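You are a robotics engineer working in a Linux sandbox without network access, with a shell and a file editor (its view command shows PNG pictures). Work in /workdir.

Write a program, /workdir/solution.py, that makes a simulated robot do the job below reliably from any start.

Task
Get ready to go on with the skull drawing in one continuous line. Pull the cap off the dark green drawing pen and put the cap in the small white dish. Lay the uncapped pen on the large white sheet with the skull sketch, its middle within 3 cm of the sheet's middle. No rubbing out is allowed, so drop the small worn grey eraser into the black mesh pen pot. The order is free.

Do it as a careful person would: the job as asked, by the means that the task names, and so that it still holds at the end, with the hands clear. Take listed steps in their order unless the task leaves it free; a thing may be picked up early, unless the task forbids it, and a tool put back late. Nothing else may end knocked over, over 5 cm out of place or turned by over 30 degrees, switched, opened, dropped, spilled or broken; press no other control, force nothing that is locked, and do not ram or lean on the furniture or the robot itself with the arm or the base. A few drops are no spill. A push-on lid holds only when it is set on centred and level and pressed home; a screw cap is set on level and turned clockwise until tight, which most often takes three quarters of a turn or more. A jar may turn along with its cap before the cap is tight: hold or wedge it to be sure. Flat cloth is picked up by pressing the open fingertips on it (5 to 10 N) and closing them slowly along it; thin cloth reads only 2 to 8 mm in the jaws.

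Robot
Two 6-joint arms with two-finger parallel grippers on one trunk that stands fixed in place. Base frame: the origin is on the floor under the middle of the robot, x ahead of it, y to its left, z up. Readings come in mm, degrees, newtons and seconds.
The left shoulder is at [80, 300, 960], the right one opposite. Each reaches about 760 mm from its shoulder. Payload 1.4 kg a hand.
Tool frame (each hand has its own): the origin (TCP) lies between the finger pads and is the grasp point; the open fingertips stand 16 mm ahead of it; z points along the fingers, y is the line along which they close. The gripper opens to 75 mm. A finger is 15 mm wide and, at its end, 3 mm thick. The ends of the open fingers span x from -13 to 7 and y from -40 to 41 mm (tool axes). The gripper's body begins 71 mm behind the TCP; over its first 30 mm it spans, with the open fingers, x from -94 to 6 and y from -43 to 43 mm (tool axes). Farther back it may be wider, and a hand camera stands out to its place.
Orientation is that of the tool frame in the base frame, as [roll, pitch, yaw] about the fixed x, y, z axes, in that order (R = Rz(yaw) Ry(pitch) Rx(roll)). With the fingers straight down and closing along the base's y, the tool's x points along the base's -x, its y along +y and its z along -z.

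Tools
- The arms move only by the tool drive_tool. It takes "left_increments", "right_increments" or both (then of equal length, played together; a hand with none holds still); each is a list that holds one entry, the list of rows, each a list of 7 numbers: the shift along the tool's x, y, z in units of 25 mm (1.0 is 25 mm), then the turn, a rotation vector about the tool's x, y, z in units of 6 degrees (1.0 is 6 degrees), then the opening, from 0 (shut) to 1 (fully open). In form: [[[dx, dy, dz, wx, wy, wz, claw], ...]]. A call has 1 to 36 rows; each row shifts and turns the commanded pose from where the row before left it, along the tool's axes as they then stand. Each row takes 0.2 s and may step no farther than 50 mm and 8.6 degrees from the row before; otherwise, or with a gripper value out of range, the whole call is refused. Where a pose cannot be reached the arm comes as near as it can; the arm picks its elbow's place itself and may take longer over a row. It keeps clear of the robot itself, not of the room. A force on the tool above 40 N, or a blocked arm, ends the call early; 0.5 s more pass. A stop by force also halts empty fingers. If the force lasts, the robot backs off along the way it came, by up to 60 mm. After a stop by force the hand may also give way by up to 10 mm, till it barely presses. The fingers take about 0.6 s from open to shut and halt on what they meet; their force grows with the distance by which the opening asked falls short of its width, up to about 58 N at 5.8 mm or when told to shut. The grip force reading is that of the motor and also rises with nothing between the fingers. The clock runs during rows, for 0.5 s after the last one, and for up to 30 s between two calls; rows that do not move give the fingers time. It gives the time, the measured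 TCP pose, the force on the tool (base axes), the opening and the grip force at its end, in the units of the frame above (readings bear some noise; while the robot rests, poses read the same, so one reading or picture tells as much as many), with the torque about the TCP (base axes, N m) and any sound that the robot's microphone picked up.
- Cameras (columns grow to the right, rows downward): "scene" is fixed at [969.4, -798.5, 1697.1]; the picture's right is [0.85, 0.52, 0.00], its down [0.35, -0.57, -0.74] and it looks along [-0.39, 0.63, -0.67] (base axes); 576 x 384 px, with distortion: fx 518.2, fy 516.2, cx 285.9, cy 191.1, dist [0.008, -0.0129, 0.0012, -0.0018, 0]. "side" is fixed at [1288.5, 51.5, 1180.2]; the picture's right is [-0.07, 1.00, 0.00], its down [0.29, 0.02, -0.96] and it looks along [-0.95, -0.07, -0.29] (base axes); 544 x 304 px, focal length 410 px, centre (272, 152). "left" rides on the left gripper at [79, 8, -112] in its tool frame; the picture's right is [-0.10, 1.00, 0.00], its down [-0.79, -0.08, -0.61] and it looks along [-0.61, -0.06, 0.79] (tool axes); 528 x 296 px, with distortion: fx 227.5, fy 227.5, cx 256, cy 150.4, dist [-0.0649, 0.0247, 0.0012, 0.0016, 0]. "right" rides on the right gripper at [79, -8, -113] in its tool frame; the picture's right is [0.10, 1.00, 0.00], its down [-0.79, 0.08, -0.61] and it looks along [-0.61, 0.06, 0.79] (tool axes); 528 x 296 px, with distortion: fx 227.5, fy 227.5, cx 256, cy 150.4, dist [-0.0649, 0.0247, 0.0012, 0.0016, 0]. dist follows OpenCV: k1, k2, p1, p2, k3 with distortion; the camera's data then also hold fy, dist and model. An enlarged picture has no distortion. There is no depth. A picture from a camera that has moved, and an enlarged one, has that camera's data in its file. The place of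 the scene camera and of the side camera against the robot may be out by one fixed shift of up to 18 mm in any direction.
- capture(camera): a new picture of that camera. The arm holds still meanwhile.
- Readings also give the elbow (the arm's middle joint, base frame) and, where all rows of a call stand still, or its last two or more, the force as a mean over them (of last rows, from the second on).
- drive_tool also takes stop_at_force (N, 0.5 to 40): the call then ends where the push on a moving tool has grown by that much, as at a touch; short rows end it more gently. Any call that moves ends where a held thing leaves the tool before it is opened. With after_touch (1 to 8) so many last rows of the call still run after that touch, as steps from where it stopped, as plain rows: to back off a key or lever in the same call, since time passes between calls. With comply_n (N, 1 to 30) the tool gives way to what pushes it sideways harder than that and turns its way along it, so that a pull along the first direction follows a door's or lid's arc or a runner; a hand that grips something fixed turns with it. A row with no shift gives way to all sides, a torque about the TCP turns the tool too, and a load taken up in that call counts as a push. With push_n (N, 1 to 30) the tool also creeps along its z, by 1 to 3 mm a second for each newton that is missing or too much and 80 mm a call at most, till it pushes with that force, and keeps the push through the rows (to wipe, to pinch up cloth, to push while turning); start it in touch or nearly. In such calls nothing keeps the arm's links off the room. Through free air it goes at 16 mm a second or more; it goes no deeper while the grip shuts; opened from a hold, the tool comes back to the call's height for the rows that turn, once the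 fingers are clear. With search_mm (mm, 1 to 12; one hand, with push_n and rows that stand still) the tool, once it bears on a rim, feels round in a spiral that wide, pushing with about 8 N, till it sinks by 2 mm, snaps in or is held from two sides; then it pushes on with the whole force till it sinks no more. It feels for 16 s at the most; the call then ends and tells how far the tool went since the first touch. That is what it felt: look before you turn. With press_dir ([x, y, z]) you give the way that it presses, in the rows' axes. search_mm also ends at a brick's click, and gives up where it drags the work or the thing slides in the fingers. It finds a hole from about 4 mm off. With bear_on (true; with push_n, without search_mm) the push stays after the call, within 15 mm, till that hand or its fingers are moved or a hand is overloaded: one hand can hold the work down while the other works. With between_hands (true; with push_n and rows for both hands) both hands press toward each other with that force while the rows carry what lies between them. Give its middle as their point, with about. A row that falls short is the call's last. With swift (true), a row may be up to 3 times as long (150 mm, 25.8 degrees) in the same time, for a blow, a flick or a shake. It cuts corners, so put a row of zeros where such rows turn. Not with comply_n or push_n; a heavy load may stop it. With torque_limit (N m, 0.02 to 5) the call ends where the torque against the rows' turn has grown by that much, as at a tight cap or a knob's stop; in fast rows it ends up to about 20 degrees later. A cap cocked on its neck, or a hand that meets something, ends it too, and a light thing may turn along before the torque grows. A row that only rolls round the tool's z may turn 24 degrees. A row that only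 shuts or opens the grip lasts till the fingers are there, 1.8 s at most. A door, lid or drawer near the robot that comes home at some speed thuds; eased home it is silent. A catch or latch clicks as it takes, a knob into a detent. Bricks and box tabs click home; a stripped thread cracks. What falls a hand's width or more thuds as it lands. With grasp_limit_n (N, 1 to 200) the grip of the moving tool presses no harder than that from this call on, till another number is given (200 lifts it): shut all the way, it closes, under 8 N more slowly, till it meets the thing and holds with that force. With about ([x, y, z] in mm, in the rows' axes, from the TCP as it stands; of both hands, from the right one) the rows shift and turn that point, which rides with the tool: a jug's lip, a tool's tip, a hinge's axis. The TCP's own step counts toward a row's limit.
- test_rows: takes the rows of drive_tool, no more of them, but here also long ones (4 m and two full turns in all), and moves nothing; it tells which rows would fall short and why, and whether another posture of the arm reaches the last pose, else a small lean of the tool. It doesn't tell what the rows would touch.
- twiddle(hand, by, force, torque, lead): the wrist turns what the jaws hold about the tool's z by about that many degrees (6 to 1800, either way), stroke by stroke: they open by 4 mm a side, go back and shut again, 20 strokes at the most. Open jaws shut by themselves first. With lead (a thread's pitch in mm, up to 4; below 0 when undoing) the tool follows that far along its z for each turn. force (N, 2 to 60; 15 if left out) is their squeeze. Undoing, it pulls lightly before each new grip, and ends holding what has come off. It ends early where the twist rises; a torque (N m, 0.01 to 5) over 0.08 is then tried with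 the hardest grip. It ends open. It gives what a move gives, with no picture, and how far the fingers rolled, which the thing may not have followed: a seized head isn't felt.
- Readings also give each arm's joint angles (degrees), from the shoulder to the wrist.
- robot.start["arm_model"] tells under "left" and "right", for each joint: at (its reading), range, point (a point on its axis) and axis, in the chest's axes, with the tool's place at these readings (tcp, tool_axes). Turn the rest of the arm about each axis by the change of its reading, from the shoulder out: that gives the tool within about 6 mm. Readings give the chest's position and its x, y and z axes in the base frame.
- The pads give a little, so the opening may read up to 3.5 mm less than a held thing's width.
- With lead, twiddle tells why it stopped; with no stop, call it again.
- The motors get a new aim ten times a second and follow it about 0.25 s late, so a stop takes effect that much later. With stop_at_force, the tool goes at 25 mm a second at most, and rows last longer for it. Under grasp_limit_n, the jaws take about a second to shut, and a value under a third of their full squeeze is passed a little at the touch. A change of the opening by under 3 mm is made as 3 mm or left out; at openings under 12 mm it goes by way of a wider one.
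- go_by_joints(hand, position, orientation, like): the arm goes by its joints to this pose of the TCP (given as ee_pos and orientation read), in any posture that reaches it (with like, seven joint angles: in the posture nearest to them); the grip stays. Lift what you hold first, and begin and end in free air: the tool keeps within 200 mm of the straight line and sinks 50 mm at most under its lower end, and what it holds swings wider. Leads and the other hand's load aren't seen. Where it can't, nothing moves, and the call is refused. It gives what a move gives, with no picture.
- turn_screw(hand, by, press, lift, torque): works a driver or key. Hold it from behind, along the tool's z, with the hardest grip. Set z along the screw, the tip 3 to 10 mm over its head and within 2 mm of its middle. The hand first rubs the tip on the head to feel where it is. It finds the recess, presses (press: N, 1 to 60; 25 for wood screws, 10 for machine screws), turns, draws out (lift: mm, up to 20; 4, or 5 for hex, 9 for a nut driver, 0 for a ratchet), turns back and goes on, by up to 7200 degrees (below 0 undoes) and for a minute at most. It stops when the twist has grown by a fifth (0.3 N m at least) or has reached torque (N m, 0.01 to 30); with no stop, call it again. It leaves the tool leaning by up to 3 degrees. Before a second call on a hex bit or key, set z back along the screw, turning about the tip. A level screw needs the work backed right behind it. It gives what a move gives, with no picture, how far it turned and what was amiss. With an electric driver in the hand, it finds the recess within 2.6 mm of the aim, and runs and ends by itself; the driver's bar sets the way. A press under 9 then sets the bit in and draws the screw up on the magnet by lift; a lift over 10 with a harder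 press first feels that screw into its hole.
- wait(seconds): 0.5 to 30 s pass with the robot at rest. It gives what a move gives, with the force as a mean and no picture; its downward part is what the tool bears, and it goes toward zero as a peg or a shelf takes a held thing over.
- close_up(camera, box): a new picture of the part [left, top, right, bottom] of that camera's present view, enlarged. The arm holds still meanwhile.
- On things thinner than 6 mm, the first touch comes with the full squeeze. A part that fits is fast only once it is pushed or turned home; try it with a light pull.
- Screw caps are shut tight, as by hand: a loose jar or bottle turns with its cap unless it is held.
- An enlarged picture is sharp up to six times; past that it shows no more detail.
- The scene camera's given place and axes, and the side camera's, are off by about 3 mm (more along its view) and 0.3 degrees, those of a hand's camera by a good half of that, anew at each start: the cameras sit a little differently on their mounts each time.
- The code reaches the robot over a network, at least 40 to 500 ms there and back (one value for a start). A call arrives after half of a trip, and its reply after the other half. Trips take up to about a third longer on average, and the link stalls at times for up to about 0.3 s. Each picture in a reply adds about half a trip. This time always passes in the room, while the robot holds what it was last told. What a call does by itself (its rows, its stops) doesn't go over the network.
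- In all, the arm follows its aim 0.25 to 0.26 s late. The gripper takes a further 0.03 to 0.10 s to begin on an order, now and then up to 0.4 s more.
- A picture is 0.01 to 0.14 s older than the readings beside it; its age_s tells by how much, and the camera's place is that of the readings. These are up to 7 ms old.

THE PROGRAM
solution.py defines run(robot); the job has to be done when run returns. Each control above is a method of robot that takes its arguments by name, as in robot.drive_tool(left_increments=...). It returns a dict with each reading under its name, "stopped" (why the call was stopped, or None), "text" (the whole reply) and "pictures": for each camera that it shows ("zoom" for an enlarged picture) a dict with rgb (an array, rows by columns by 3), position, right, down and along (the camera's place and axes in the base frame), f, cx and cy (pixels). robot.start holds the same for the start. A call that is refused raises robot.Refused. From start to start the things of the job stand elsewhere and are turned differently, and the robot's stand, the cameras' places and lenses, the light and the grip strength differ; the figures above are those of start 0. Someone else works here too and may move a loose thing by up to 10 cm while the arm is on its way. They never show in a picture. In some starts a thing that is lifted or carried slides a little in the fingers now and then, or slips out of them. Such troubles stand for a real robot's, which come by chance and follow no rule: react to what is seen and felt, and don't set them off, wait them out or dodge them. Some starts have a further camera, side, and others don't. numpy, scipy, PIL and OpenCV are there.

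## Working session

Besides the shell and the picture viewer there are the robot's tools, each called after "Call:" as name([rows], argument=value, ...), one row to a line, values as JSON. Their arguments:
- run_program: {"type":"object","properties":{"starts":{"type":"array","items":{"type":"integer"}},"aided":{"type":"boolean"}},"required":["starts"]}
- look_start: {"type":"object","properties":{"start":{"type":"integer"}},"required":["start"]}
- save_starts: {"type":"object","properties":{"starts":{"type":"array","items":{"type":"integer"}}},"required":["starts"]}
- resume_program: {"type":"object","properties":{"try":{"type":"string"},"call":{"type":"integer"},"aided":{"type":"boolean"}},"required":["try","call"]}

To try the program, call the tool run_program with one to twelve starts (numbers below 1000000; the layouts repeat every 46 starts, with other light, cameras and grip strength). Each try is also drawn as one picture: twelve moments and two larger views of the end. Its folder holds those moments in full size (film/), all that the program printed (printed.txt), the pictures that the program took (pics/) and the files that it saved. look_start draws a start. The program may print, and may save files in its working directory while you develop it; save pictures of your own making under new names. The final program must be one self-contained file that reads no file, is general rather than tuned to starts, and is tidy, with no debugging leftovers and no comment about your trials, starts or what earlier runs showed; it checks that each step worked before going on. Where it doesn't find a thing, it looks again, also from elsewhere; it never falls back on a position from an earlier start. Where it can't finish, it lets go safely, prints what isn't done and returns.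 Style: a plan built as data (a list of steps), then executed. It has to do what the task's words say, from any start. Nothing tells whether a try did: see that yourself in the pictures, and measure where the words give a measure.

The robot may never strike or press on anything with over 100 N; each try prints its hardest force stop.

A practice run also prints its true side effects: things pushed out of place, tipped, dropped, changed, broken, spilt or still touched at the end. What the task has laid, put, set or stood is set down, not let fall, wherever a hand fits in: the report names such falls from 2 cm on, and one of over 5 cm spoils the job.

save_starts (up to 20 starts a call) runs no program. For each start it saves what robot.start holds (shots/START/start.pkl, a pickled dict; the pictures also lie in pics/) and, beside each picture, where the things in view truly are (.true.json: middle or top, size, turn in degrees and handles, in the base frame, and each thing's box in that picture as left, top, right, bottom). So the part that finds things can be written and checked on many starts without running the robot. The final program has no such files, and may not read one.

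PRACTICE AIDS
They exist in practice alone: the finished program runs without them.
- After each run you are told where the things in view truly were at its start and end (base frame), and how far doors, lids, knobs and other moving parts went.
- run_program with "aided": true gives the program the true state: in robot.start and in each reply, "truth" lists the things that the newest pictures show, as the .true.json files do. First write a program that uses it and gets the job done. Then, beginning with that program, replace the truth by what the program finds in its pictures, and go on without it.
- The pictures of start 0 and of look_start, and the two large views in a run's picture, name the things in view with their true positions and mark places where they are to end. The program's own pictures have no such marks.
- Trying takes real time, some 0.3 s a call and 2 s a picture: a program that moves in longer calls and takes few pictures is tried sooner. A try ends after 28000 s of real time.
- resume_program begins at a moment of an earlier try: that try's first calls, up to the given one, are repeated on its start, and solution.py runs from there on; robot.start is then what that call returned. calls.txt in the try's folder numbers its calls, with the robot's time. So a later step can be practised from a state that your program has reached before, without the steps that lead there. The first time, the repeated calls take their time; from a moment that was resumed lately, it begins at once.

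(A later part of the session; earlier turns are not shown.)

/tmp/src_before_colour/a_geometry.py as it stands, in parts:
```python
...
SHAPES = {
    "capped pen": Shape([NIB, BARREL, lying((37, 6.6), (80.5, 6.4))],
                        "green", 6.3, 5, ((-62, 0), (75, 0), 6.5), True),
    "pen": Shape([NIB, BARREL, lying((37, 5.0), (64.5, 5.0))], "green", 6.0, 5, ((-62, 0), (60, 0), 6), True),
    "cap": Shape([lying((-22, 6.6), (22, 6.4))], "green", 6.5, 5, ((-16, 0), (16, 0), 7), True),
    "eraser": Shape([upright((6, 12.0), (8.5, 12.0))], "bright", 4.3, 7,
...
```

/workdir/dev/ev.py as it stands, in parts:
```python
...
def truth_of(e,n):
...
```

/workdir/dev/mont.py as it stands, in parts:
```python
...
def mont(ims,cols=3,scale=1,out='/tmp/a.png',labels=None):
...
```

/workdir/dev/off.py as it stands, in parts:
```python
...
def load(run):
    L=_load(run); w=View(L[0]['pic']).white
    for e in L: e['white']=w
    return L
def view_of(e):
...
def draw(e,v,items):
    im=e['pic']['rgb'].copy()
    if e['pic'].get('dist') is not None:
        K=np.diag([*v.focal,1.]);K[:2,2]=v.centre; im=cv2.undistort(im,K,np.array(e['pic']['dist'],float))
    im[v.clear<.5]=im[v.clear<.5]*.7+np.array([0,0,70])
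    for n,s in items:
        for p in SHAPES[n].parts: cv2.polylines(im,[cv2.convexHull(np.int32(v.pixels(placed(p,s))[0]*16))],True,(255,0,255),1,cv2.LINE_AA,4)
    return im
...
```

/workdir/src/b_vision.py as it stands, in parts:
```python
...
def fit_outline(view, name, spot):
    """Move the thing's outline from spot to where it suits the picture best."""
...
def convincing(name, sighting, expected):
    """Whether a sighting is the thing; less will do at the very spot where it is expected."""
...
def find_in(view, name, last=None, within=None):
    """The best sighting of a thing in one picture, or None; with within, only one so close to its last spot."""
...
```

```bash
cd /workdir && cat src/e_job.py; cat /tmp/ev_old | tail -40
```

```text
# ---------------------------------------------------------------------------- picking up and setting down

@dataclass
class Handling:
    widths: tuple         # what the jaws may read on it
    opening: float        # how wide they come down on it
    squeeze: float        # N
    facings: tuple        # headings of the hand against the thing's yaw
    along: float = 0.0    # where along the thing the jaws close


@dataclass
class Target:
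    floor: float          # height of the fingertips as they let go
    heights: tuple        # how far over that the hand stops to look
    tilts: tuple          # by how much its lean may differ from that at the grasp
    upset: float          # cost of each degree of that
    touch: bool = False   # whether it sinks on till it touches


HANDLING = {
    "eraser": Handling((14, 34), 52, 25, tuple(range(0, 360, 10)), along=-3.0),
    "capped pen": Handling((7, 19), 38, 50, (0, 180)),
    "pen": Handling((7, 15), 38, 40, (0, 180)),
    "cap": Handling((7, 19), 38, 30, (0, 180)),
}
TARGETS = {
    "pot": Target(DESK + POT_HEIGHT - 12, (50, 30), tuple(range(-40, 81, 10)), 0.025),
    "dish": Target(DESK + 11, (HOVER, 26), (-16, -8, 0, 8, 16), 0.25),
    "sheet": Target(DESK + 1, (30,), (0,), 0.0, touch=True),
}
LEANS = np.arange(-16.0, 45.0, 6.0)
SKID = 0.1                # how far a hand slides ahead as it presses on the desk, for each degree of lean
CAP_MIDDLE = 59.0
CAPPED_LENGTH = 140
CAP_GRIPS = combinations([180], [36, 42], [CAP_MIDDLE + 6])
BARREL_GRIPS = combinations([0], [37], [-18])
RECOIL = LIFT_OFF + ((55, HOVER + 5), (110, HOVER + 5))


def pair_up(spots, grips):
    """Every grip at every spot, as ways."""
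    spots, grips = np.reshape(spots, (3, -1)), np.reshape(grips, (3, -1))
    return np.vstack([np.repeat(spots, grips.shape[1], 1), np.tile(grips, spots.shape[1])])


def cheapest(ways, cost):
    if not np.isfinite(cost.min(initial=np.inf)):
        raise Trouble("the hand can't get there")
    return ways[:, cost.argmin()]


class Job:
    """What the steps of the plan do, and how they are checked."""

    def __init__(self, robot):
        self.desk = Desk(robot)
        self.hands, self.spots = self.desk.hands, self.desk.spots
        self.first_views = [(View(robot.start["pictures"][hand.name]), hand, hand.read_joints) for hand in self.hands]
        self.free = None              # for each point of the map, how far bare desk reaches round it
        self.capped = True            # None where only a look can tell
        self.delivered = set()

    def holder(self, name):
        return next((hand for hand in self.hands if hand.load and hand.load.name == name), None)

    def descend(self, hand, name, costs, floor, heights):
        """Come down over a thing by stages, looking anew at each; gives the way to stand at it."""
        way, stage = cheapest(*costs()), 0
        for _ in range(9):
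            position, axes = holding_pose(way, floor)
            back = direction(way[2] + way[3]) * way[4] * max(heights[stage] - 55, 0) / 50
            (hand.move if stage else hand.travel)(position + heights[stage] * UP - back, axes)
            self.desk.watch(name, None if name == "sheet" else hand, widely=not stage)
            way = cheapest(*costs())
            new_position, new_axes = holding_pose(way, floor)
            if length(new_position - position) > 14 or length(rotation_vector(axes.T @ new_axes)) > 14:
                hand.rise(position[2] - DESK + HOVER)
                stage = 0
            elif stage == len(heights) - 1:
                return way
            else:
                stage += 1
        raise Trouble(f"the {name} doesn't stay put")

    def pick_costs(self, hand, name, grips, extra):
        ways = pair_up(self.spots[name], grips)
        if name == "eraser":
            widths = np.ptp(ERASER_FACE @ direction(ways[3] + 90)[:, :2].T, axis=0)
            extra = extra + 1.5 * (widths - widths.min())
        return ways, hand.rate(ways, DESK, HANDLING[name].opening, [name], extra + hand.detour(ways, DESK))

    def take(self, hand, name, grips, extra=0.0, heights=(120, HOVER, 15)):
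        """Close the jaws on a thing that lies on the desk, by the best of the grips."""
        handling = HANDLING[name]
        hand.set_jaws(handling.opening)
        way = self.descend(hand, name, lambda: self.pick_costs(hand, name, grips, extra), DESK, heights)
        position, axes = holding_pose(way, DESK)
        hand.sink(position - SKID * way[4] * direction(way[2] + way[3]), axes)
        hand.set_jaws(0.0, grasp_limit_n=handling.squeeze)
        if not handling.widths[0] < hand.width < handling.widths[1]:
            raise Trouble(f"the jaws read {hand.width:.0f} mm, which is not the {name}")
        hand.load = Load(name, way[3:].copy(), hand.width)

    def lift(self, hand):
        del self.spots[hand.load.name]
        hand.rise(HOVER + 14)

    def fetch(self, name, onward):
        """Pick a thing up by its middle; onward(hand, lean) is the cost of what is to follow."""
        self.desk.find(name)
        grips, offers = combinations(HANDLING[name].facings, LEANS, [HANDLING[name].along]), []
        for hand in self.hands:
            if not hand.load:
                later = [min(onward(hand, lean), 40) + abs(lean - 8) / 25 for lean in LEANS]
                extra = np.interp(grips[1], LEANS, later)
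                offers.append((self.pick_costs(hand, name, grips, extra)[1].min(), hand, extra))
        if not offers:
            raise Trouble("no hand is free")
        _, hand, extra = min(offers, key=lambda offer: offer[0])
        hand.other.park()
        self.take(hand, name, grips, extra)
        self.lift(hand)
        return hand

    def ways_to(self, target, grip):
        facing, lean, along = grip
        leans = [lean + tilt for tilt in TARGETS[target].tilts if -25 < lean + tilt < 85]
        return combinations(*self.spots[target][:2, None], range(0, 360, 10), [facing], leans, [along])

    def delivery_costs(self, hand, target):
        place, load = TARGETS[target], hand.load
        ways = self.ways_to(target, load.grip)
        extra = hand.detour(ways, place.floor) + place.upset * np.abs(ways[4] - load.grip[1])
        return ways, hand.rate(ways, place.floor, load.width + RELEASE, [load.name], extra)

    def deliver(self, hand, target):
        """Bring what the hand holds to its target and let go there."""
        place, name = TARGETS[target], hand.load.name
        for _ in range(3):
            way = self.descend(hand, target, lambda: self.delivery_costs(hand, target), place.floor, place.heights)
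            position, axes = holding_pose(way, place.floor)
            hand.move(position + 14 * UP, axes)
            hand.sink(position, axes, place.touch)
            self.desk.watch(target)
            if length(self.spots[target][:2] - way[:2]) < 18:
                hand.release()
                self.delivered.add(name)
                if name == "pen":
                    self.spots[name] = way[:3].copy()
            hand.rise(position[2] - DESK + HOVER + 10)
            if not hand.load:
                return
        raise Trouble(f"the {target} doesn't stay put")

    def set_aside(self, hand, taker=None, grips=None, sweep=LIFT_OFF):
        """Set the load on bare desk, still held, and so that taker can get at it by one of the grips."""
        load, calibration = hand.load, self.desk.calibration
        spots = combinations(range(280, 601, 20), range(-260, 261, 20), range(0, 360, 15))
        outline = SHAPES[load.name].points[::5] @ inverse(turn(UP, spots[2]))
        cells = np.int32(calibration.to_map(spots[:2].T[:, None] + outline[..., :2], calibration.state) - REGION[0])
        free = self.free[cells[..., 1], cells[..., 0]].min(-1)
        spots, free = spots[:, free > 4], free[free > 4]
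        ways, ignore = pair_up(spots, load.grip), [load.name] + ([taker.name, hand.name] if taker else [])
        extra, later = 8 * ramp(free, 35, 0) ** 2 + hand.detour(ways, DESK), 0.0
        if taker:
            later = np.minimum(taker.strain(pair_up(spots, grips), DESK), 1e3).reshape(-1, grips.shape[1]).min(1)
        cost = hand.rate(ways, DESK, load.width + RELEASE, ignore, extra + later, load, sweep)
        if taker:
            cost = taker.rate(pair_up(spots, grips), DESK, HANDLING[load.name].opening, ignore,
                              np.repeat(cost - later, grips.shape[1]), None, sweep).reshape(-1, grips.shape[1]).min(1)
        way = cheapest(ways, cost)
        position, axes = holding_pose(way, DESK)
        hand.travel(position + HOVER * UP, axes)
        self.desk.hand_view(hand)
        hand.move(position + 14 * UP, axes)
        hand.sink(position, axes)
        self.spots[load.name] = way[:3].copy()

    def pull_apart(self, cap_hand, pen_hand, ahead):
        """Draw the hands apart along the pen till the cap comes off.

        The arms bend a long way before the pull is strong enough, so each step also sets the hands
        straight again. They work high enough to spring back freely when the cap lets go.
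        """
        hands, outward = (cap_hand, pen_hand), np.array([ahead, -ahead])
        starts, attitudes = zip(*(hand.pose for hand in hands))

        def shift_to(shifts, keep_lag, rows):
            self.desk.drive({hand: hand.line(start + shift, axes, rows)
                             for hand, start, shift, axes in zip(hands, starts, shifts, attitudes)}, keep_lag)
            return np.array([hand.pose[0] for hand in hands]) - starts

        shifts = shift_to([HOVER * UP] * 2, False, 5)
        for _ in range(15):
            parted = np.sum(shifts * outward)
            if parted > 55:
                shift_to(outward * [[20], [70]] + (HOVER + 3) * UP, False, 8)
                return
            level = HOVER + 3 - min(hand.lag[2] for hand in hands)
            shifts = shift_to(np.r_[shifts.mean(0)[:2], level] + (parted / 2 + 11) * outward, True, 3)
        raise Trouble("the cap does not come off")

    # ------------------------------------------------------------------------ what the steps do

    def survey(self):
        """Map the grain of the desk, find the things, and note where the desk is bare."""
        for hand in self.hands:
            hand.park()
        views = [self.desk.scene_view(), *self.desk.tiles()]
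        calibration = self.desk.calibration
        calibration.draw_map(views)
        for name in ("sheet", "dish", "pot", "eraser", "capped pen"):
            with contextlib.suppress(Trouble):
                self.desk.find(name, views)
        if len(self.spots) < 3:
            raise Trouble("most of the things are not to be seen")
        bare, outlines = np.uint8(calibration.bare), []
        for name, spot in self.spots.items():
            points = calibration.to_map(placed(SHAPES[name].points, spot)[:, :2], calibration.state)
            outlines.append(cv2.convexHull(np.int32(points - REGION[0])))
            if name in HANDLING:
                cv2.polylines(bare, outlines[-1:], True, 1, 40)
        between = cv2.fillConvexPoly(np.zeros_like(bare), cv2.convexHull(np.vstack(outlines)), 1)
        bare = cv2.morphologyEx(bare, cv2.MORPH_CLOSE, np.ones((5, 5)))
        self.free = cv2.distanceTransform(bare & between, cv2.DIST_L2, 3)
        for view, hand, joints in self.first_views:
            self.desk.learn_from(view, hand, joints)

    def bring(self, name, target):
        """Take a thing to its target, by way of a second grasp where the first doesn't reach there."""
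        def onward(hand, lean):
            return hand.strain(self.ways_to(target, (0, lean, 0)), TARGETS[target].floor).min()

        if target not in self.spots:
            self.desk.find(target)
        hand = self.holder(name) or self.fetch(name, onward)
        hand.other.park()
        if not np.isfinite(self.delivery_costs(hand, target)[1].min()):
            taker, lean = min(itertools.product(self.hands, LEANS), key=lambda choice: onward(*choice))
            self.set_aside(hand, taker, combinations((0, 180), [lean], [0]))
            hand.release()
            hand.park()
            hand = self.fetch(name, onward)
        self.deliver(hand, target)
        hand.park()

    def uncap(self):
        """One hand lays the pen across the robot's front by its cap, the other takes the barrel, both pull."""
        name = "capped pen"
        if "sheet" not in self.spots:
            self.desk.find("sheet")
        pen_hand = min(self.hands, key=lambda hand: length(hand.rest[:2] - self.spots["sheet"][:2]))
        cap_hand = pen_hand.other
        pen_hand.park()
        self.desk.find(name)
        steep = np.abs(CAP_GRIPS[1] - 42) / 4
        if not np.isfinite(self.pick_costs(cap_hand, name, CAP_GRIPS, steep)[1].min()):
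            hand = self.fetch(name, lambda *_: 0.0)
            self.set_aside(hand, cap_hand, CAP_GRIPS)
            hand.release()
            hand.park()
        self.take(cap_hand, name, CAP_GRIPS, steep)
        self.lift(cap_hand)
        self.set_aside(cap_hand, pen_hand, BARREL_GRIPS, RECOIL)
        self.take(pen_hand, name, BARREL_GRIPS, heights=(90, HOVER, 15))
        self.capped, spot = None, self.spots.pop(name)
        ahead = direction(spot[2])
        for hand in self.hands:
            hand.load.grip[2] = (carried(NIP[None], *hand.pose)[0] - spot) @ ahead
        self.pull_apart(cap_hand, pen_hand, ahead)
        pen_hand.load.name, cap_hand.load.name = "pen", "cap"
        cap_hand.load.grip[2] -= CAP_MIDDLE
        self.capped = False

    def let_go(self, names):
        """Set down those of the things named that are held, and bring the free hands to rest."""
        holders = [hand for hand in self.hands if hand.load and hand.load.name in names]
        if len(holders) == 2 and holders[0].load.name == holders[1].load.name:
                self.desk.drive({hand: hand.line(np.r_[hand.pose[0][:2], DESK + 12], hand.pose[1], 12)
                                 for hand in holders}, False)
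            for hand in holders:
                hand.load = None
        for hand in sorted(self.hands, key=lambda hand: bool(hand.load)):
                if hand.load and hand in holders:
                    if hand.load.name not in self.spots:
                        self.set_aside(hand)
                    hand.release()
                elif not hand.load and hand.opening == 0:
                    hand.release()
                hand.park()

    # ------------------------------------------------------------------------ how the steps are checked

    def surveyed(self):
        return self.free is not None

    def eraser_in_pot(self):
        if self.holder("eraser") or "eraser" in self.spots:
            return False
        if shows_eraser(self.desk.find("pot")):
            return True
        return "eraser" in self.delivered and not self.desk.sight("eraser", self.desk.scene_view(), None)

    def uncapped(self):
        if self.capped is None:
            self.spots.pop("capped pen", None)
            self.capped = rod_length(self.desk.find("pen")) > CAPPED_LENGTH
            if self.capped:
                del self.spots["pen"]
        return not self.capped

    def pen_on_sheet(self):
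        if self.holder("pen"):
            return False
        sheet = self.desk.find("sheet")
        return length(self.desk.find("pen", [sheet.view]).spot[:2] - sheet.spot[:2]) < 22

    def cap_in_dish(self):
        if self.holder("cap"):
            return False
        return shows_cap(self.desk.find("dish"))

    def hands_clear(self):
        return all(hand.parked and not hand.load for hand in self.hands)


# ---------------------------------------------------------------------------- the plan

@dataclass(eq=False)
class Step:
    task: str
    do: Callable
    check: Callable
    after: tuple = ()     # steps that must be done first
    handles: tuple = ()   # things that are set down again if the step goes wrong


SURVEY = Step("find the things on the desk", Job.survey, Job.surveyed)
UNCAP = Step("pull the cap off the pen", Job.uncap, Job.uncapped, (SURVEY,), ("capped pen",))
PLAN = [
    SURVEY,
    Step("drop the eraser into the pot", lambda job: job.bring("eraser", "pot"), Job.eraser_in_pot,
         (SURVEY,), ("eraser",)),
    UNCAP,
    Step("lay the pen on the middle of the sheet", lambda job: job.bring("pen", "sheet"), Job.pen_on_sheet,
         (UNCAP,), ("pen",)),
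    Step("put the cap in the dish", lambda job: job.bring("cap", "dish"), Job.cap_in_dish,
         (UNCAP,), ("cap",)),
    Step("take the hands clear", lambda job: job.let_go(HANDLING), Job.hands_clear),
]
TRIES = 6


def carry_out(job, step, tries):
    """Work at a step till its check passes; gives what is wrong where it has to be left for now."""
    while True:
        before = tries[step]
        try:
            if step.check(job):
                return None
            if before == TRIES:
                return "it does not look done"
            tries[step] += 1
            step.do(job)
        except Exception as trouble:
            tries[step] = min(before + 1, TRIES)
            job.let_go(step.handles)
            if before == TRIES or any(hand.load for hand in job.hands):
                return str(trouble)


def run(robot):
    """Go through the plan till a whole round finds nothing more to try."""
    job, tries, spent = Job(robot), collections.Counter(), None
    while spent != sum(tries.values()):
        undone, spent = {}, sum(tries.values())
        for step in PLAN:
            waiting = any(earlier in undone for earlier in step.after)
            reason = "an earlier step is not done" if waiting else carry_out(job, step, tries)
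            if reason is not None:
                undone[step] = reason
    for step, reason in undone.items():
        print(f"Not done: {step.task} ({reason}).")
    if not undone:
        print("The job is done.")
('capped pen', False) 86 missed 0 mean [ 0.67 -2.27] rms [3.84 2.87] max [10.65  7.58] minmatch 0.62 worst [('art0', 31), ('rt11', 18), ('rt47', 29), ('rt16', 19), ('rt53', 18)]
('capped pen', True) 88 missed 6 mean [ 1.19 -1.75] rms [5.19 2.55] max [36.96  7.23] minmatch 0.63 worst [('rt16', 16), ('rt17', 27), ('rt19', 29), ('rt47', 28), ('rt50', 28)]
('dish', False) 362 missed 0 mean [-1.66  3.37] rms [3.18 4.47] max [10.8  12.12] minmatch 0.67 worst [('rt16', 9), ('rt16', 20), ('rt16', 49), ('rt16', 21), ('rt16', 43)]
('dish', True) 73 missed 4 mean [-1.94  2.22] rms [3.29 4.3 ] max [10.13 26.36] minmatch 0.61 worst [('rt11', 38), ('rt19', 34), ('rt50', 33), ('rt57', 32), ('rt49', 27)]
('eraser', False) 51 missed 0 mean [-0.1   1.04] rms [2.23 2.58] max [4.84 7.18] minmatch 0.74 worst [('rt53', 12), ('rt53', 9), ('rt49', 9), ('rt53', 18), ('rt53', 15)]
('eraser', True) 70 missed 9 mean [ 0.56 -0.02] rms [2.94 2.85] max [9.82 6.67] minmatch 0.54 worst [('art0', 14), ('rt16', 14), ('rt19', 13), ('rt19', 15), ('rt46', 14)]
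('pen', False) 160 missed 0 mean [-1.29  5.05] rms [2.62 5.55] max [ 5.56 10.43] minmatch 0.78 worst [('art2', 42), ('art2', 45), ('art2', 48), ('art2', 46), ('art2', 50)]
('pot', False) 397 missed 0 mean [ 1.71 -1.44] rms [2.98 2.52] max [7.76 5.23] minmatch 0.58 worst [('rt56', 20), ('rt56', 17), ('rt56', 19), ('rt53', 44), ('rt53', 25)]
('pot', True) 31 missed 6 mean [ 3.27 -1.15] rms [6.77 3.01] max [21.54  7.71] minmatch 0.46 worst [('art0', 14), ('rt16', 14), ('rt46', 14), ('rt50', 18), ('rt54', 14)]
('sheet', False) 404 missed 0 mean [-0.11 -1.7 ] rms [2.18 5.07] max [ 7.13 12.44] minmatch 0.91 worst [('rt49', 18), ('rt49', 19), ('rt49', 46), ('rt49', 22), ('art2', 9)]
```

```bash
cd /workdir && cat dev/ev.py dev/off.py dev/hooks.py dev/fault.py dev/build.sh dev/tr.sh dev/m.py; ls runs | tail -30
```

```text
"""evaluate the finder on logged pictures against close-up estimates"""
exec(open('/workdir/dev/off.py').read())
cv2.setNumThreads(1)
import collections
def truth_of(e,n):
    T={t['name']:t for t in e['truth'] or []}; t=T.get(TN[n])
    if not t or t['centre'][2]>{'pot':800,'dish':766,'eraser':755}.get(n,757): return None
    if n in('pen','capped pen'):
        c=T.get('pen cap')
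        if c is None: return None
        if (abs(length(np.array(c['centre'])-t['centre'])-59)<2)!=(n=='capped pen'): return None
    if n=='cap' and 'drawing pen' in T and length(np.array(T['drawing pen']['centre'])-t['centre'])<62: return None
    yaw=t['yaw']+89 if SHAPES[n].lying else -45. if n=='sheet' else 0.
    if n=='capped pen': yaw=np.degrees(np.arctan2(*(np.array(c['centre'])-t['centre'])[1::-1]))
    elif n in e['spots'] and abs(wrap(yaw-e['spots'][n][2]))>90: yaw+=180
    return np.r_[t['centre'][:2],yaw]
import os; ONLY=os.environ.get('ONLY','capped pen,pen,cap,eraser,dish,pot,sheet').split(',')
def one(run):
    L=load(run)[:60]; cal=Calibration(np.array(L[0]['pic']['position'])); offs=[]; out=[]
    for e in L:
        if e['zoom'] and e['pic']['f']>1200 and len(offs)<4:
            v=view_of(e)
            for n in ('capped pen','eraser','dish'):
                t=truth_of(e,n)
                if t is None: continue
                s=find_in(v,n,np.r_[cal.from_map(t[:2],e['state']),t[2]],40)
                if s and s.seen>.98: offs.append(cal.to_map(s.spot[:2],e['state'])-t[:2])
    off=np.median(offs,0); rng=np.random.default_rng(0)
    for i,e in enumerate(L):
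        if e['zoom']: continue
        v=view_of(e)
        for n in ('capped pen','pen','cap','eraser','dish','pot','sheet'):
            t=truth_of(e,n)
            if t is None or n not in ONLY or n not in e['spots'] or (n=='sheet' and e['cam']!='scene'): continue
            ref=np.r_[cal.from_map(t[:2]+off,e['state']),t[2]]
            if e['cam']!='scene' and length(v.position[:2]-ref[:2])>230: continue
            if fit_outline(v,n,ref).seen<.4: continue
            s=find_in(v,n,ref+np.r_[rng.normal(0,4,2),0],35 if e['cam']!='scene' else 140)
            d=None if s is None else (s.spot[:2]-ref[:2])@turn(UP,t[2])[:2,:2]
            out.append((run,i,n,e['cam'][0]!='s',d,s and s.match,s and s.seen))
    return out
if __name__=='__main__':
    runs=sorted({d.split('/')[-1] for p in sys.argv[1:] for d in glob.glob('/workdir/runs/'+p+'*')})
    R=sum(map(one,runs),[]); G=collections.defaultdict(list)
    for r in R: G[r[2],r[3]].append(r)
    for k,g in sorted(G.items()):
        d=np.array([r[4] for r in g if r[4] is not None]).reshape(-1,2)
        print(k,len(g),'missed',sum(r[4] is None for r in g),'mean',d.mean(0),'rms',np.sqrt((d**2).mean(0)),'max',np.abs(d).max(0,initial=0),'minmatch %.2f'%min([r[5] for r in g if r[5]],default=0),
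              'worst',[(r[0][-4:],r[1]) for r in sorted(g,key=lambda r:-(1e3 if r[4] is None else length(r[4])))[:5]])
    if os.environ.get('LIST'):
        for r in R:
            if r[3] and r[4] is not None and (length(r[4])>8): print(r[0][-6:],r[1],r[2],r[4],'%.2f %.2f'%(r[5],r[6]))
import sys,pickle,glob,types; sys.path.insert(0,'/workdir/dev')
from show import load
from mont import mont
exec(''.join(open(f).read() for f in sorted(glob.glob('/workdir/src/*.py'))))
np.set_printoptions(suppress=True,linewidth=190,precision=2)
TN = {'capped pen': 'drawing pen', 'pen': 'drawing pen', 'cap': 'pen cap', 'eraser': 'worn eraser', 'dish': 'mixing dish', 'pot': 'pen pot', 'sheet': 'drawing sheet'}
S0=pickle.load(open('/workdir/shots/0/start.pkl','rb'))
_load=load
def load(run):
    L=_load(run); w=View(L[0]['pic']).white
    for e in L: e['white']=w
    return L
def view_of(e):
    d=Desk(types.SimpleNamespace(start={**S0,**e['read']})); d.calibration.state=e['state']; v=View(e['pic'],e.get('white') if e['zoom'] else None)
    if e['cam']=='scene':
        v.position+=e['state'][:3]
        for h in d.hands: v.hide(h.parts(),8)
        return v
    h=d.hands[e['cam']=='right']; q=h.read_joints
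    v.hide([carried(p,*h.linkage.pose(q)) for p in fingers(h.width)+BODY],2)
    v=d.calibration.corrected(v,h,q,e['state']); v.hide(h.other.parts(),6); return v
def draw(e,v,items):
    im=e['pic']['rgb'].copy()
    if e['pic'].get('dist') is not None:
        K=np.diag([*v.focal,1.]);K[:2,2]=v.centre; im=cv2.undistort(im,K,np.array(e['pic']['dist'],float))
    im[v.clear<.5]=im[v.clear<.5]*.7+np.array([0,0,70])
    for n,s in items:
        for p in SHAPES[n].parts: cv2.polylines(im,[cv2.convexHull(np.int32(v.pixels(placed(p,s))[0]*16))],True,(255,0,255),1,cv2.LINE_AA,4)
    return im
def chans(e):
    r,g,b=np.moveaxis(np.log(cv2.GaussianBlur(e['pic']['rgb'].astype(np.float32),(0,0),.7)+4),-1,0)
    w,rd=r-b,r-g; wood=(w>.5)&(rd>.17); wood&=w>np.percentile(w[wood],70)-.15
    n=[np.median(c[wood]) for c in(w,rd,g)]; plain=(n[0]-w)/.7
    return plain,g-n[2],n[1]-rd-.3*plain,n[1]-rd


# ============ practice hooks (never in the final file)
import pickle, time, traceback
np.set_printoptions(suppress=True, linewidth=200, precision=1)
LOG = []; LINES = []; VERBOSE = globals().get('VERBOSE', 0)
TN = {'capped pen': 'drawing pen', 'pen': 'drawing pen', 'cap': 'pen cap', 'eraser': 'worn eraser', 'dish': 'mixing dish', 'pot': 'pen pot', 'sheet': 'drawing sheet'}
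def say(*a, level=1):
    s = ' '.join(str(x) for x in a); LINES.append(s)
    if level <= VERBOSE: print(s)
_call = Desk.call; NCALL = [0]
def call(self, control, **kw):
    r = _call(self, control, **kw); NCALL[0] += 1
    if control == 'drive_tool':
        for h in self.hands:
            k = h.name + '_increments'
            if k in kw:
                p, R = h.pose
                say(' ', NCALL[0], r['t'], h.name[0], 'n%d' % len(kw[k][0]), p, 'lean %.1f' % np.degrees(np.arccos(-R[2, 2])), 'roll %.1f' % np.degrees(np.arcsin(R[2, 1])), 'lag', h.linkage.pose(h.aim)[0] - h.linkage.pose(h.read_joints)[0], 'F', r[h.name + '_ft_force'], 'w', h.width, r[h.name + '_gripper_force'],
                    {a: b for a, b in kw.items() if 'incr' not in a} or '', r['stopped'] or '', r['text'][r['text'].find('sound'):][:80] if 'sound' in r['text'] else '', level=2)
    else:
        pic = dict(list(r['pictures'].values())[0]); pic['rgb'] = cv2.imencode('.png', pic['rgb'])[1]
        LOG.append(dict(n=NCALL[0], cam=kw.get('camera'), zoom=control == 'close_up', pic=pic, truth=r.get('truth'), state=self.calibration.state.copy(), spots={k: v.copy() for k, v in self.spots.items()},
                        read={k: v for k, v in self.reading.items() if k not in ('pictures', 'truth', 'text')}))
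        say(' ', NCALL[0], control, kw.get('camera'), 'pic', len(LOG) - 1, level=3)
    return r
Desk.call = call
_upd = Calibration.update
def upd(self, view, hand, joints):
    p0 = hand.linkage.pose(joints + self.state[hand.slot])[0]; ok = _upd(self, view, hand, joints)
    say('   cal', hand.name[0], ok, hand.linkage.pose(joints + self.state[hand.slot])[0] - p0, 's', self.state[:3], level=2)
    if LOG and LOG[-1]['cam'] == hand.name: LOG[-1]['state'] = self.state.copy()
    return ok
Calibration.update = upd
_fi = find_in
def find_in(view, name, last=None, *a, **k):
    s = _fi(view, name, last, *a, **k)
    T = {t['name']: t for t in (LOG[-1]['truth'] or [])} if LOG else {}
    say('   see', name, 'pic', len(LOG) - 1, None if s is None else '%s %.2f/%.2f' % (s.spot, s.match, s.seen), ('true', T[TN[name]].get('centre')) if TN[name] in T else '', level=2)
    return s
def traced(cls, name):
    f = getattr(cls, name)
    def g(self, *a, **k):
        say(name, *[getattr(x, 'name', x) for x in a if isinstance(x, (str, Hand))], level=1)
        try: return f(self, *a, **k)
        except Exception as e:
            if not hasattr(e, 'told'): e.told = 1; say('!! call', NCALL[0], name, e if isinstance(e, Trouble) else traceback.format_exc()[-700:], level=0)
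            raise
    setattr(cls, name, g)
for n in ('take', 'deliver', 'set_aside', 'fetch', 'pull_apart', 'let_go'): traced(Job, n)
traced(Desk, 'find'); traced(Hand, 'park')
def wrap_step(st):
    do, check = st.do, st.check
    def d(job):
        say('== STEP', st.task, level=1)
        try: return do(job)
        except Exception as e:
            if not hasattr(e, 'told'): e.told = 1; say('!! call', NCALL[0], st.task, e if isinstance(e, Trouble) else traceback.format_exc()[-700:], level=0)
            raise
    def c(job):
        try: r = check(job)
        except Exception as e:
            say('!! call', NCALL[0], 'check', st.task, e if isinstance(e, Trouble) else traceback.format_exc()[-700:], level=0); raise
        say('== check', st.task, r, level=1); return r
    st.do, st.check = d, c
for st in PLAN: wrap_step(st)
_run = run
def run(robot):
    t = time.process_time()
    try: _run(robot)
    except Exception: print(traceback.format_exc()[-1500:])
    finally:
        print('calls', NCALL[0], 'pics', len(LOG), 'cpu %.0f' % (time.process_time() - t))
        pickle.dump(LOG, open('log.pkl', 'wb')); open('trace.txt', 'w').write('\n'.join(LINES))

# ============ practice: injected drops
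FAULT = {}
_drive = Desk.drive
def drive(self, paths, keep_lag):
    if not FAULT:
        rng = np.random.default_rng(int(abs(self.robot.start['pictures']['scene']['position'][0]) * 10) + globals().get('SALT', 0))
        FAULT.update({n: rng.uniform(*r) for n, r in globals().get('DROPS', {'eraser': (.45, .95), 'pen': (.1, .9), 'cap': (.1, .95)}).items()})
        FAULT['x'] = 0
    for hand, path in paths.items():
        if hand.load and hand.load.name in FAULT and len(paths) == 1 and not keep_lag and length((hand.linkage.pose(path[-1])[0] - hand.pose[0])[:2]) > 50:
            f = FAULT.pop(hand.load.name); k = max(1, int(f * len(path)))
            _drive(self, {hand: path[:k]}, keep_lag)
            say('!! injected drop of', hand.load.name, 'at', hand.pose[0], level=0)
            self.call('drive_tool', **{hand.name + '_increments': [[[0] * 6 + [.6]] * 3 + [[0] * 7] * 2]})
            return _drive(self, {hand: hand.joints[None]}, keep_lag)
    return _drive(self, paths, keep_lag)
Desk.drive = drive
#!/bin/bash
# build.sh [verbosity]  -> practice build;  build.sh final -> clean file
cd /workdir
cat src/*.py > solution.py
if [ "$1" != final ]; then echo "VERBOSE=${1:-0}" >> solution.py; cat dev/hooks.py >> solution.py; for f in "${@:2}"; do cat $f >> solution.py; done; fi
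python3 -m py_compile solution.py && wc -l solution.py
#!/bin/bash
# tr.sh RUNPREFIX [from-pattern] [to-pattern]
d=$(ls -d /workdir/runs/$1* | tail -1)
grep -v -E "capture|close_up|^park|^find" $d/trace.txt | sed -n "/${2:-.}/,/${3:-NEVERMATCH}/p" | sed -e "s/('true', /T/; s/ \+/ /g; s/\[ /[/g" | cut -c1-${W:-140}
import sys; sys.path.insert(0,'/workdir/dev')
from show import load
from mont import mont
ims=[];lab=[]
for a in sys.argv[3:]:
    r,ii=a.split(':'); L=load(r)
    for i in ii.split(','): ims.append(L[int(i)]['pic']['rgb']); lab.append(r[-6:]+':'+i)
mont(ims,cols=int(sys.argv[1]),scale=float(sys.argv[2]),labels=lab)
012_start14
012_start15
012_start16
012_start8
013_start0
013_start11
013_start14
013_start16
013_start17
013_start18
013_start19
013_start2
014_start46
014_start47
014_start48
014_start49
014_start50
014_start51
014_start52
014_start53
014_start54
014_start55
014_start56
014_start57
015_start58
015_start59
015_start60
015_start61
015_start62
015_start63
```

```bash
cd /workdir && ./dev/build.sh >/dev/null; time OMP_NUM_THREADS=1 timeout 560 python3 dev/ev.py 013 014 015_start59
```

```text
('capped pen', False) 86 missed 0 mean [ 1.2  -2.23] rms [4.18 2.82] max [11.12  7.77] minmatch 0.58 worst [('rt54', 30), ('rt47', 32), ('rt47', 29), ('rt11', 18), ('rt46', 31)]
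('capped pen', True) 88 missed 10 mean [ 0.26 -1.82] rms [2.92 2.64] max [10.55  7.23] minmatch 0.71 worst [('rt16', 28), ('rt17', 27), ('rt18', 27), ('rt19', 31), ('rt49', 27)]
('dish', False) 362 missed 0 mean [-1.72  3.32] rms [3.18 4.41] max [10.8  12.12] minmatch 0.67 worst [('rt16', 9), ('rt16', 20), ('rt16', 49), ('rt16', 43), ('rt16', 12)]
('dish', True) 73 missed 4 mean [-1.75  2.1 ] rms [3.29 4.68] max [10.86 31.17] minmatch 0.61 worst [('rt11', 38), ('rt19', 33), ('rt19', 34), ('rt57', 32), ('rt49', 27)]
('eraser', False) 51 missed 0 mean [-0.24  0.92] rms [2.31 2.44] max [4.86 5.78] minmatch 0.68 worst [('rt46', 12), ('rt49', 9), ('rt46', 9), ('rt53', 9), ('rt53', 12)]
('eraser', True) 70 missed 4 mean [ 0.13 -0.06] rms [3.56 2.59] max [13.36  6.11] minmatch 0.53 worst [('art0', 14), ('rt16', 14), ('rt46', 14), ('rt56', 14), ('rt19', 15)]
('pen', False) 160 missed 0 mean [-1.28  4.95] rms [2.61 5.5 ] max [ 5.34 10.58] minmatch 0.78 worst [('art2', 44), ('art2', 52), ('art2', 42), ('art2', 46), ('art2', 39)]
('pot', False) 397 missed 0 mean [ 1.49 -1.47] rms [3.03 2.52] max [7.76 5.27] minmatch 0.56 worst [('rt56', 20), ('rt56', 17), ('rt56', 19), ('rt56', 41), ('rt56', 42)]
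('pot', True) 31 missed 3 mean [ 3.91 -0.31] rms [7.48 3.53] max [21.54 12.06] minmatch 0.49 worst [('rt47', 18), ('rt50', 18), ('rt54', 14), ('rt46', 13), ('rt46', 14)]
('sheet', False) 404 missed 0 mean [-0.05 -1.82] rms [2.16 5.19] max [ 7.13 12.44] minmatch 0.92 worst [('rt49', 18), ('rt49', 19), ('rt49', 46), ('rt49', 22), ('rt49', 41)]
real	1m36.341s
user	1m34.170s
sys	0m0.659s
```

```bash
cd /workdir && cat > dev/t7.py <<'EOF'
exec(open('/workdir/dev/ev.py').read().split("if __name__")[0])
ims=[];lab=[]
for a in sys.argv[2:]:
    r,i=a.split(':'); e=load(r)[int(i)]; v=view_of(e); n=sys.argv[1]
    t=truth_of(e,n); sp=e['spots'].get(n,t)
    s=fit_outline(v,n,sp); f=find_in(v,n,sp,35)
    print(a,sp,s.spot,'%.2f %.2f'%(s.match,s.seen),convincing(n,s,False),f and f.spot, 'white',v.white)
    im=draw(e,v,[(n,s.spot)]); ims+= [im,np.uint8(np.dstack([v.maps[SHAPES[n].colour]*255,np.clip(v.maps['greenness']*1500,0,255),v.maps['wood']*120]))]; lab+=[a,'']
mont(ims,cols=4,scale=0.8,labels=lab)
EOF
OMP_NUM_THREADS=1 timeout 200 python3 dev/t7.py "capped pen" 013_start16:28 013_start17:27 013_start18:27 013_start19:31 014_start49:27 014_start50:28
```

```text
013_start16:28 [ 426.38    9.97 -138.46] [ 427.27   11.23 -138.21] 0.71 1.00 True [ 427.27   11.23 -138.21] white [0.04 0.03]
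013_start17:27 [ 381.82   45.93 -138.46] [ 382.15   46.69 -138.46] 0.69 1.00 False None white [0.03 0.02]
013_start18:27 [ 402.64   15.81 -137.98] [ 404.01   17.05 -138.27] 0.77 1.00 True [ 404.01   17.05 -138.27] white [-0.02  0.01]
013_start19:31 [360. 160. 270.] [366.37 120.25 274.29] 0.64 0.54 True [364.41 179.48 -88.53] white [0.06 0.01]
014_start49:27 [ 381.13   48.85 -137.77] [ 380.58   48.35 -137.77] 0.71 1.00 False None white [0.05 0.03]
014_start50:28 [ 411.7     9.08 -138.23] [ 411.14    8.58 -138.23] 0.69 1.00 False None white [0. 0.]
```

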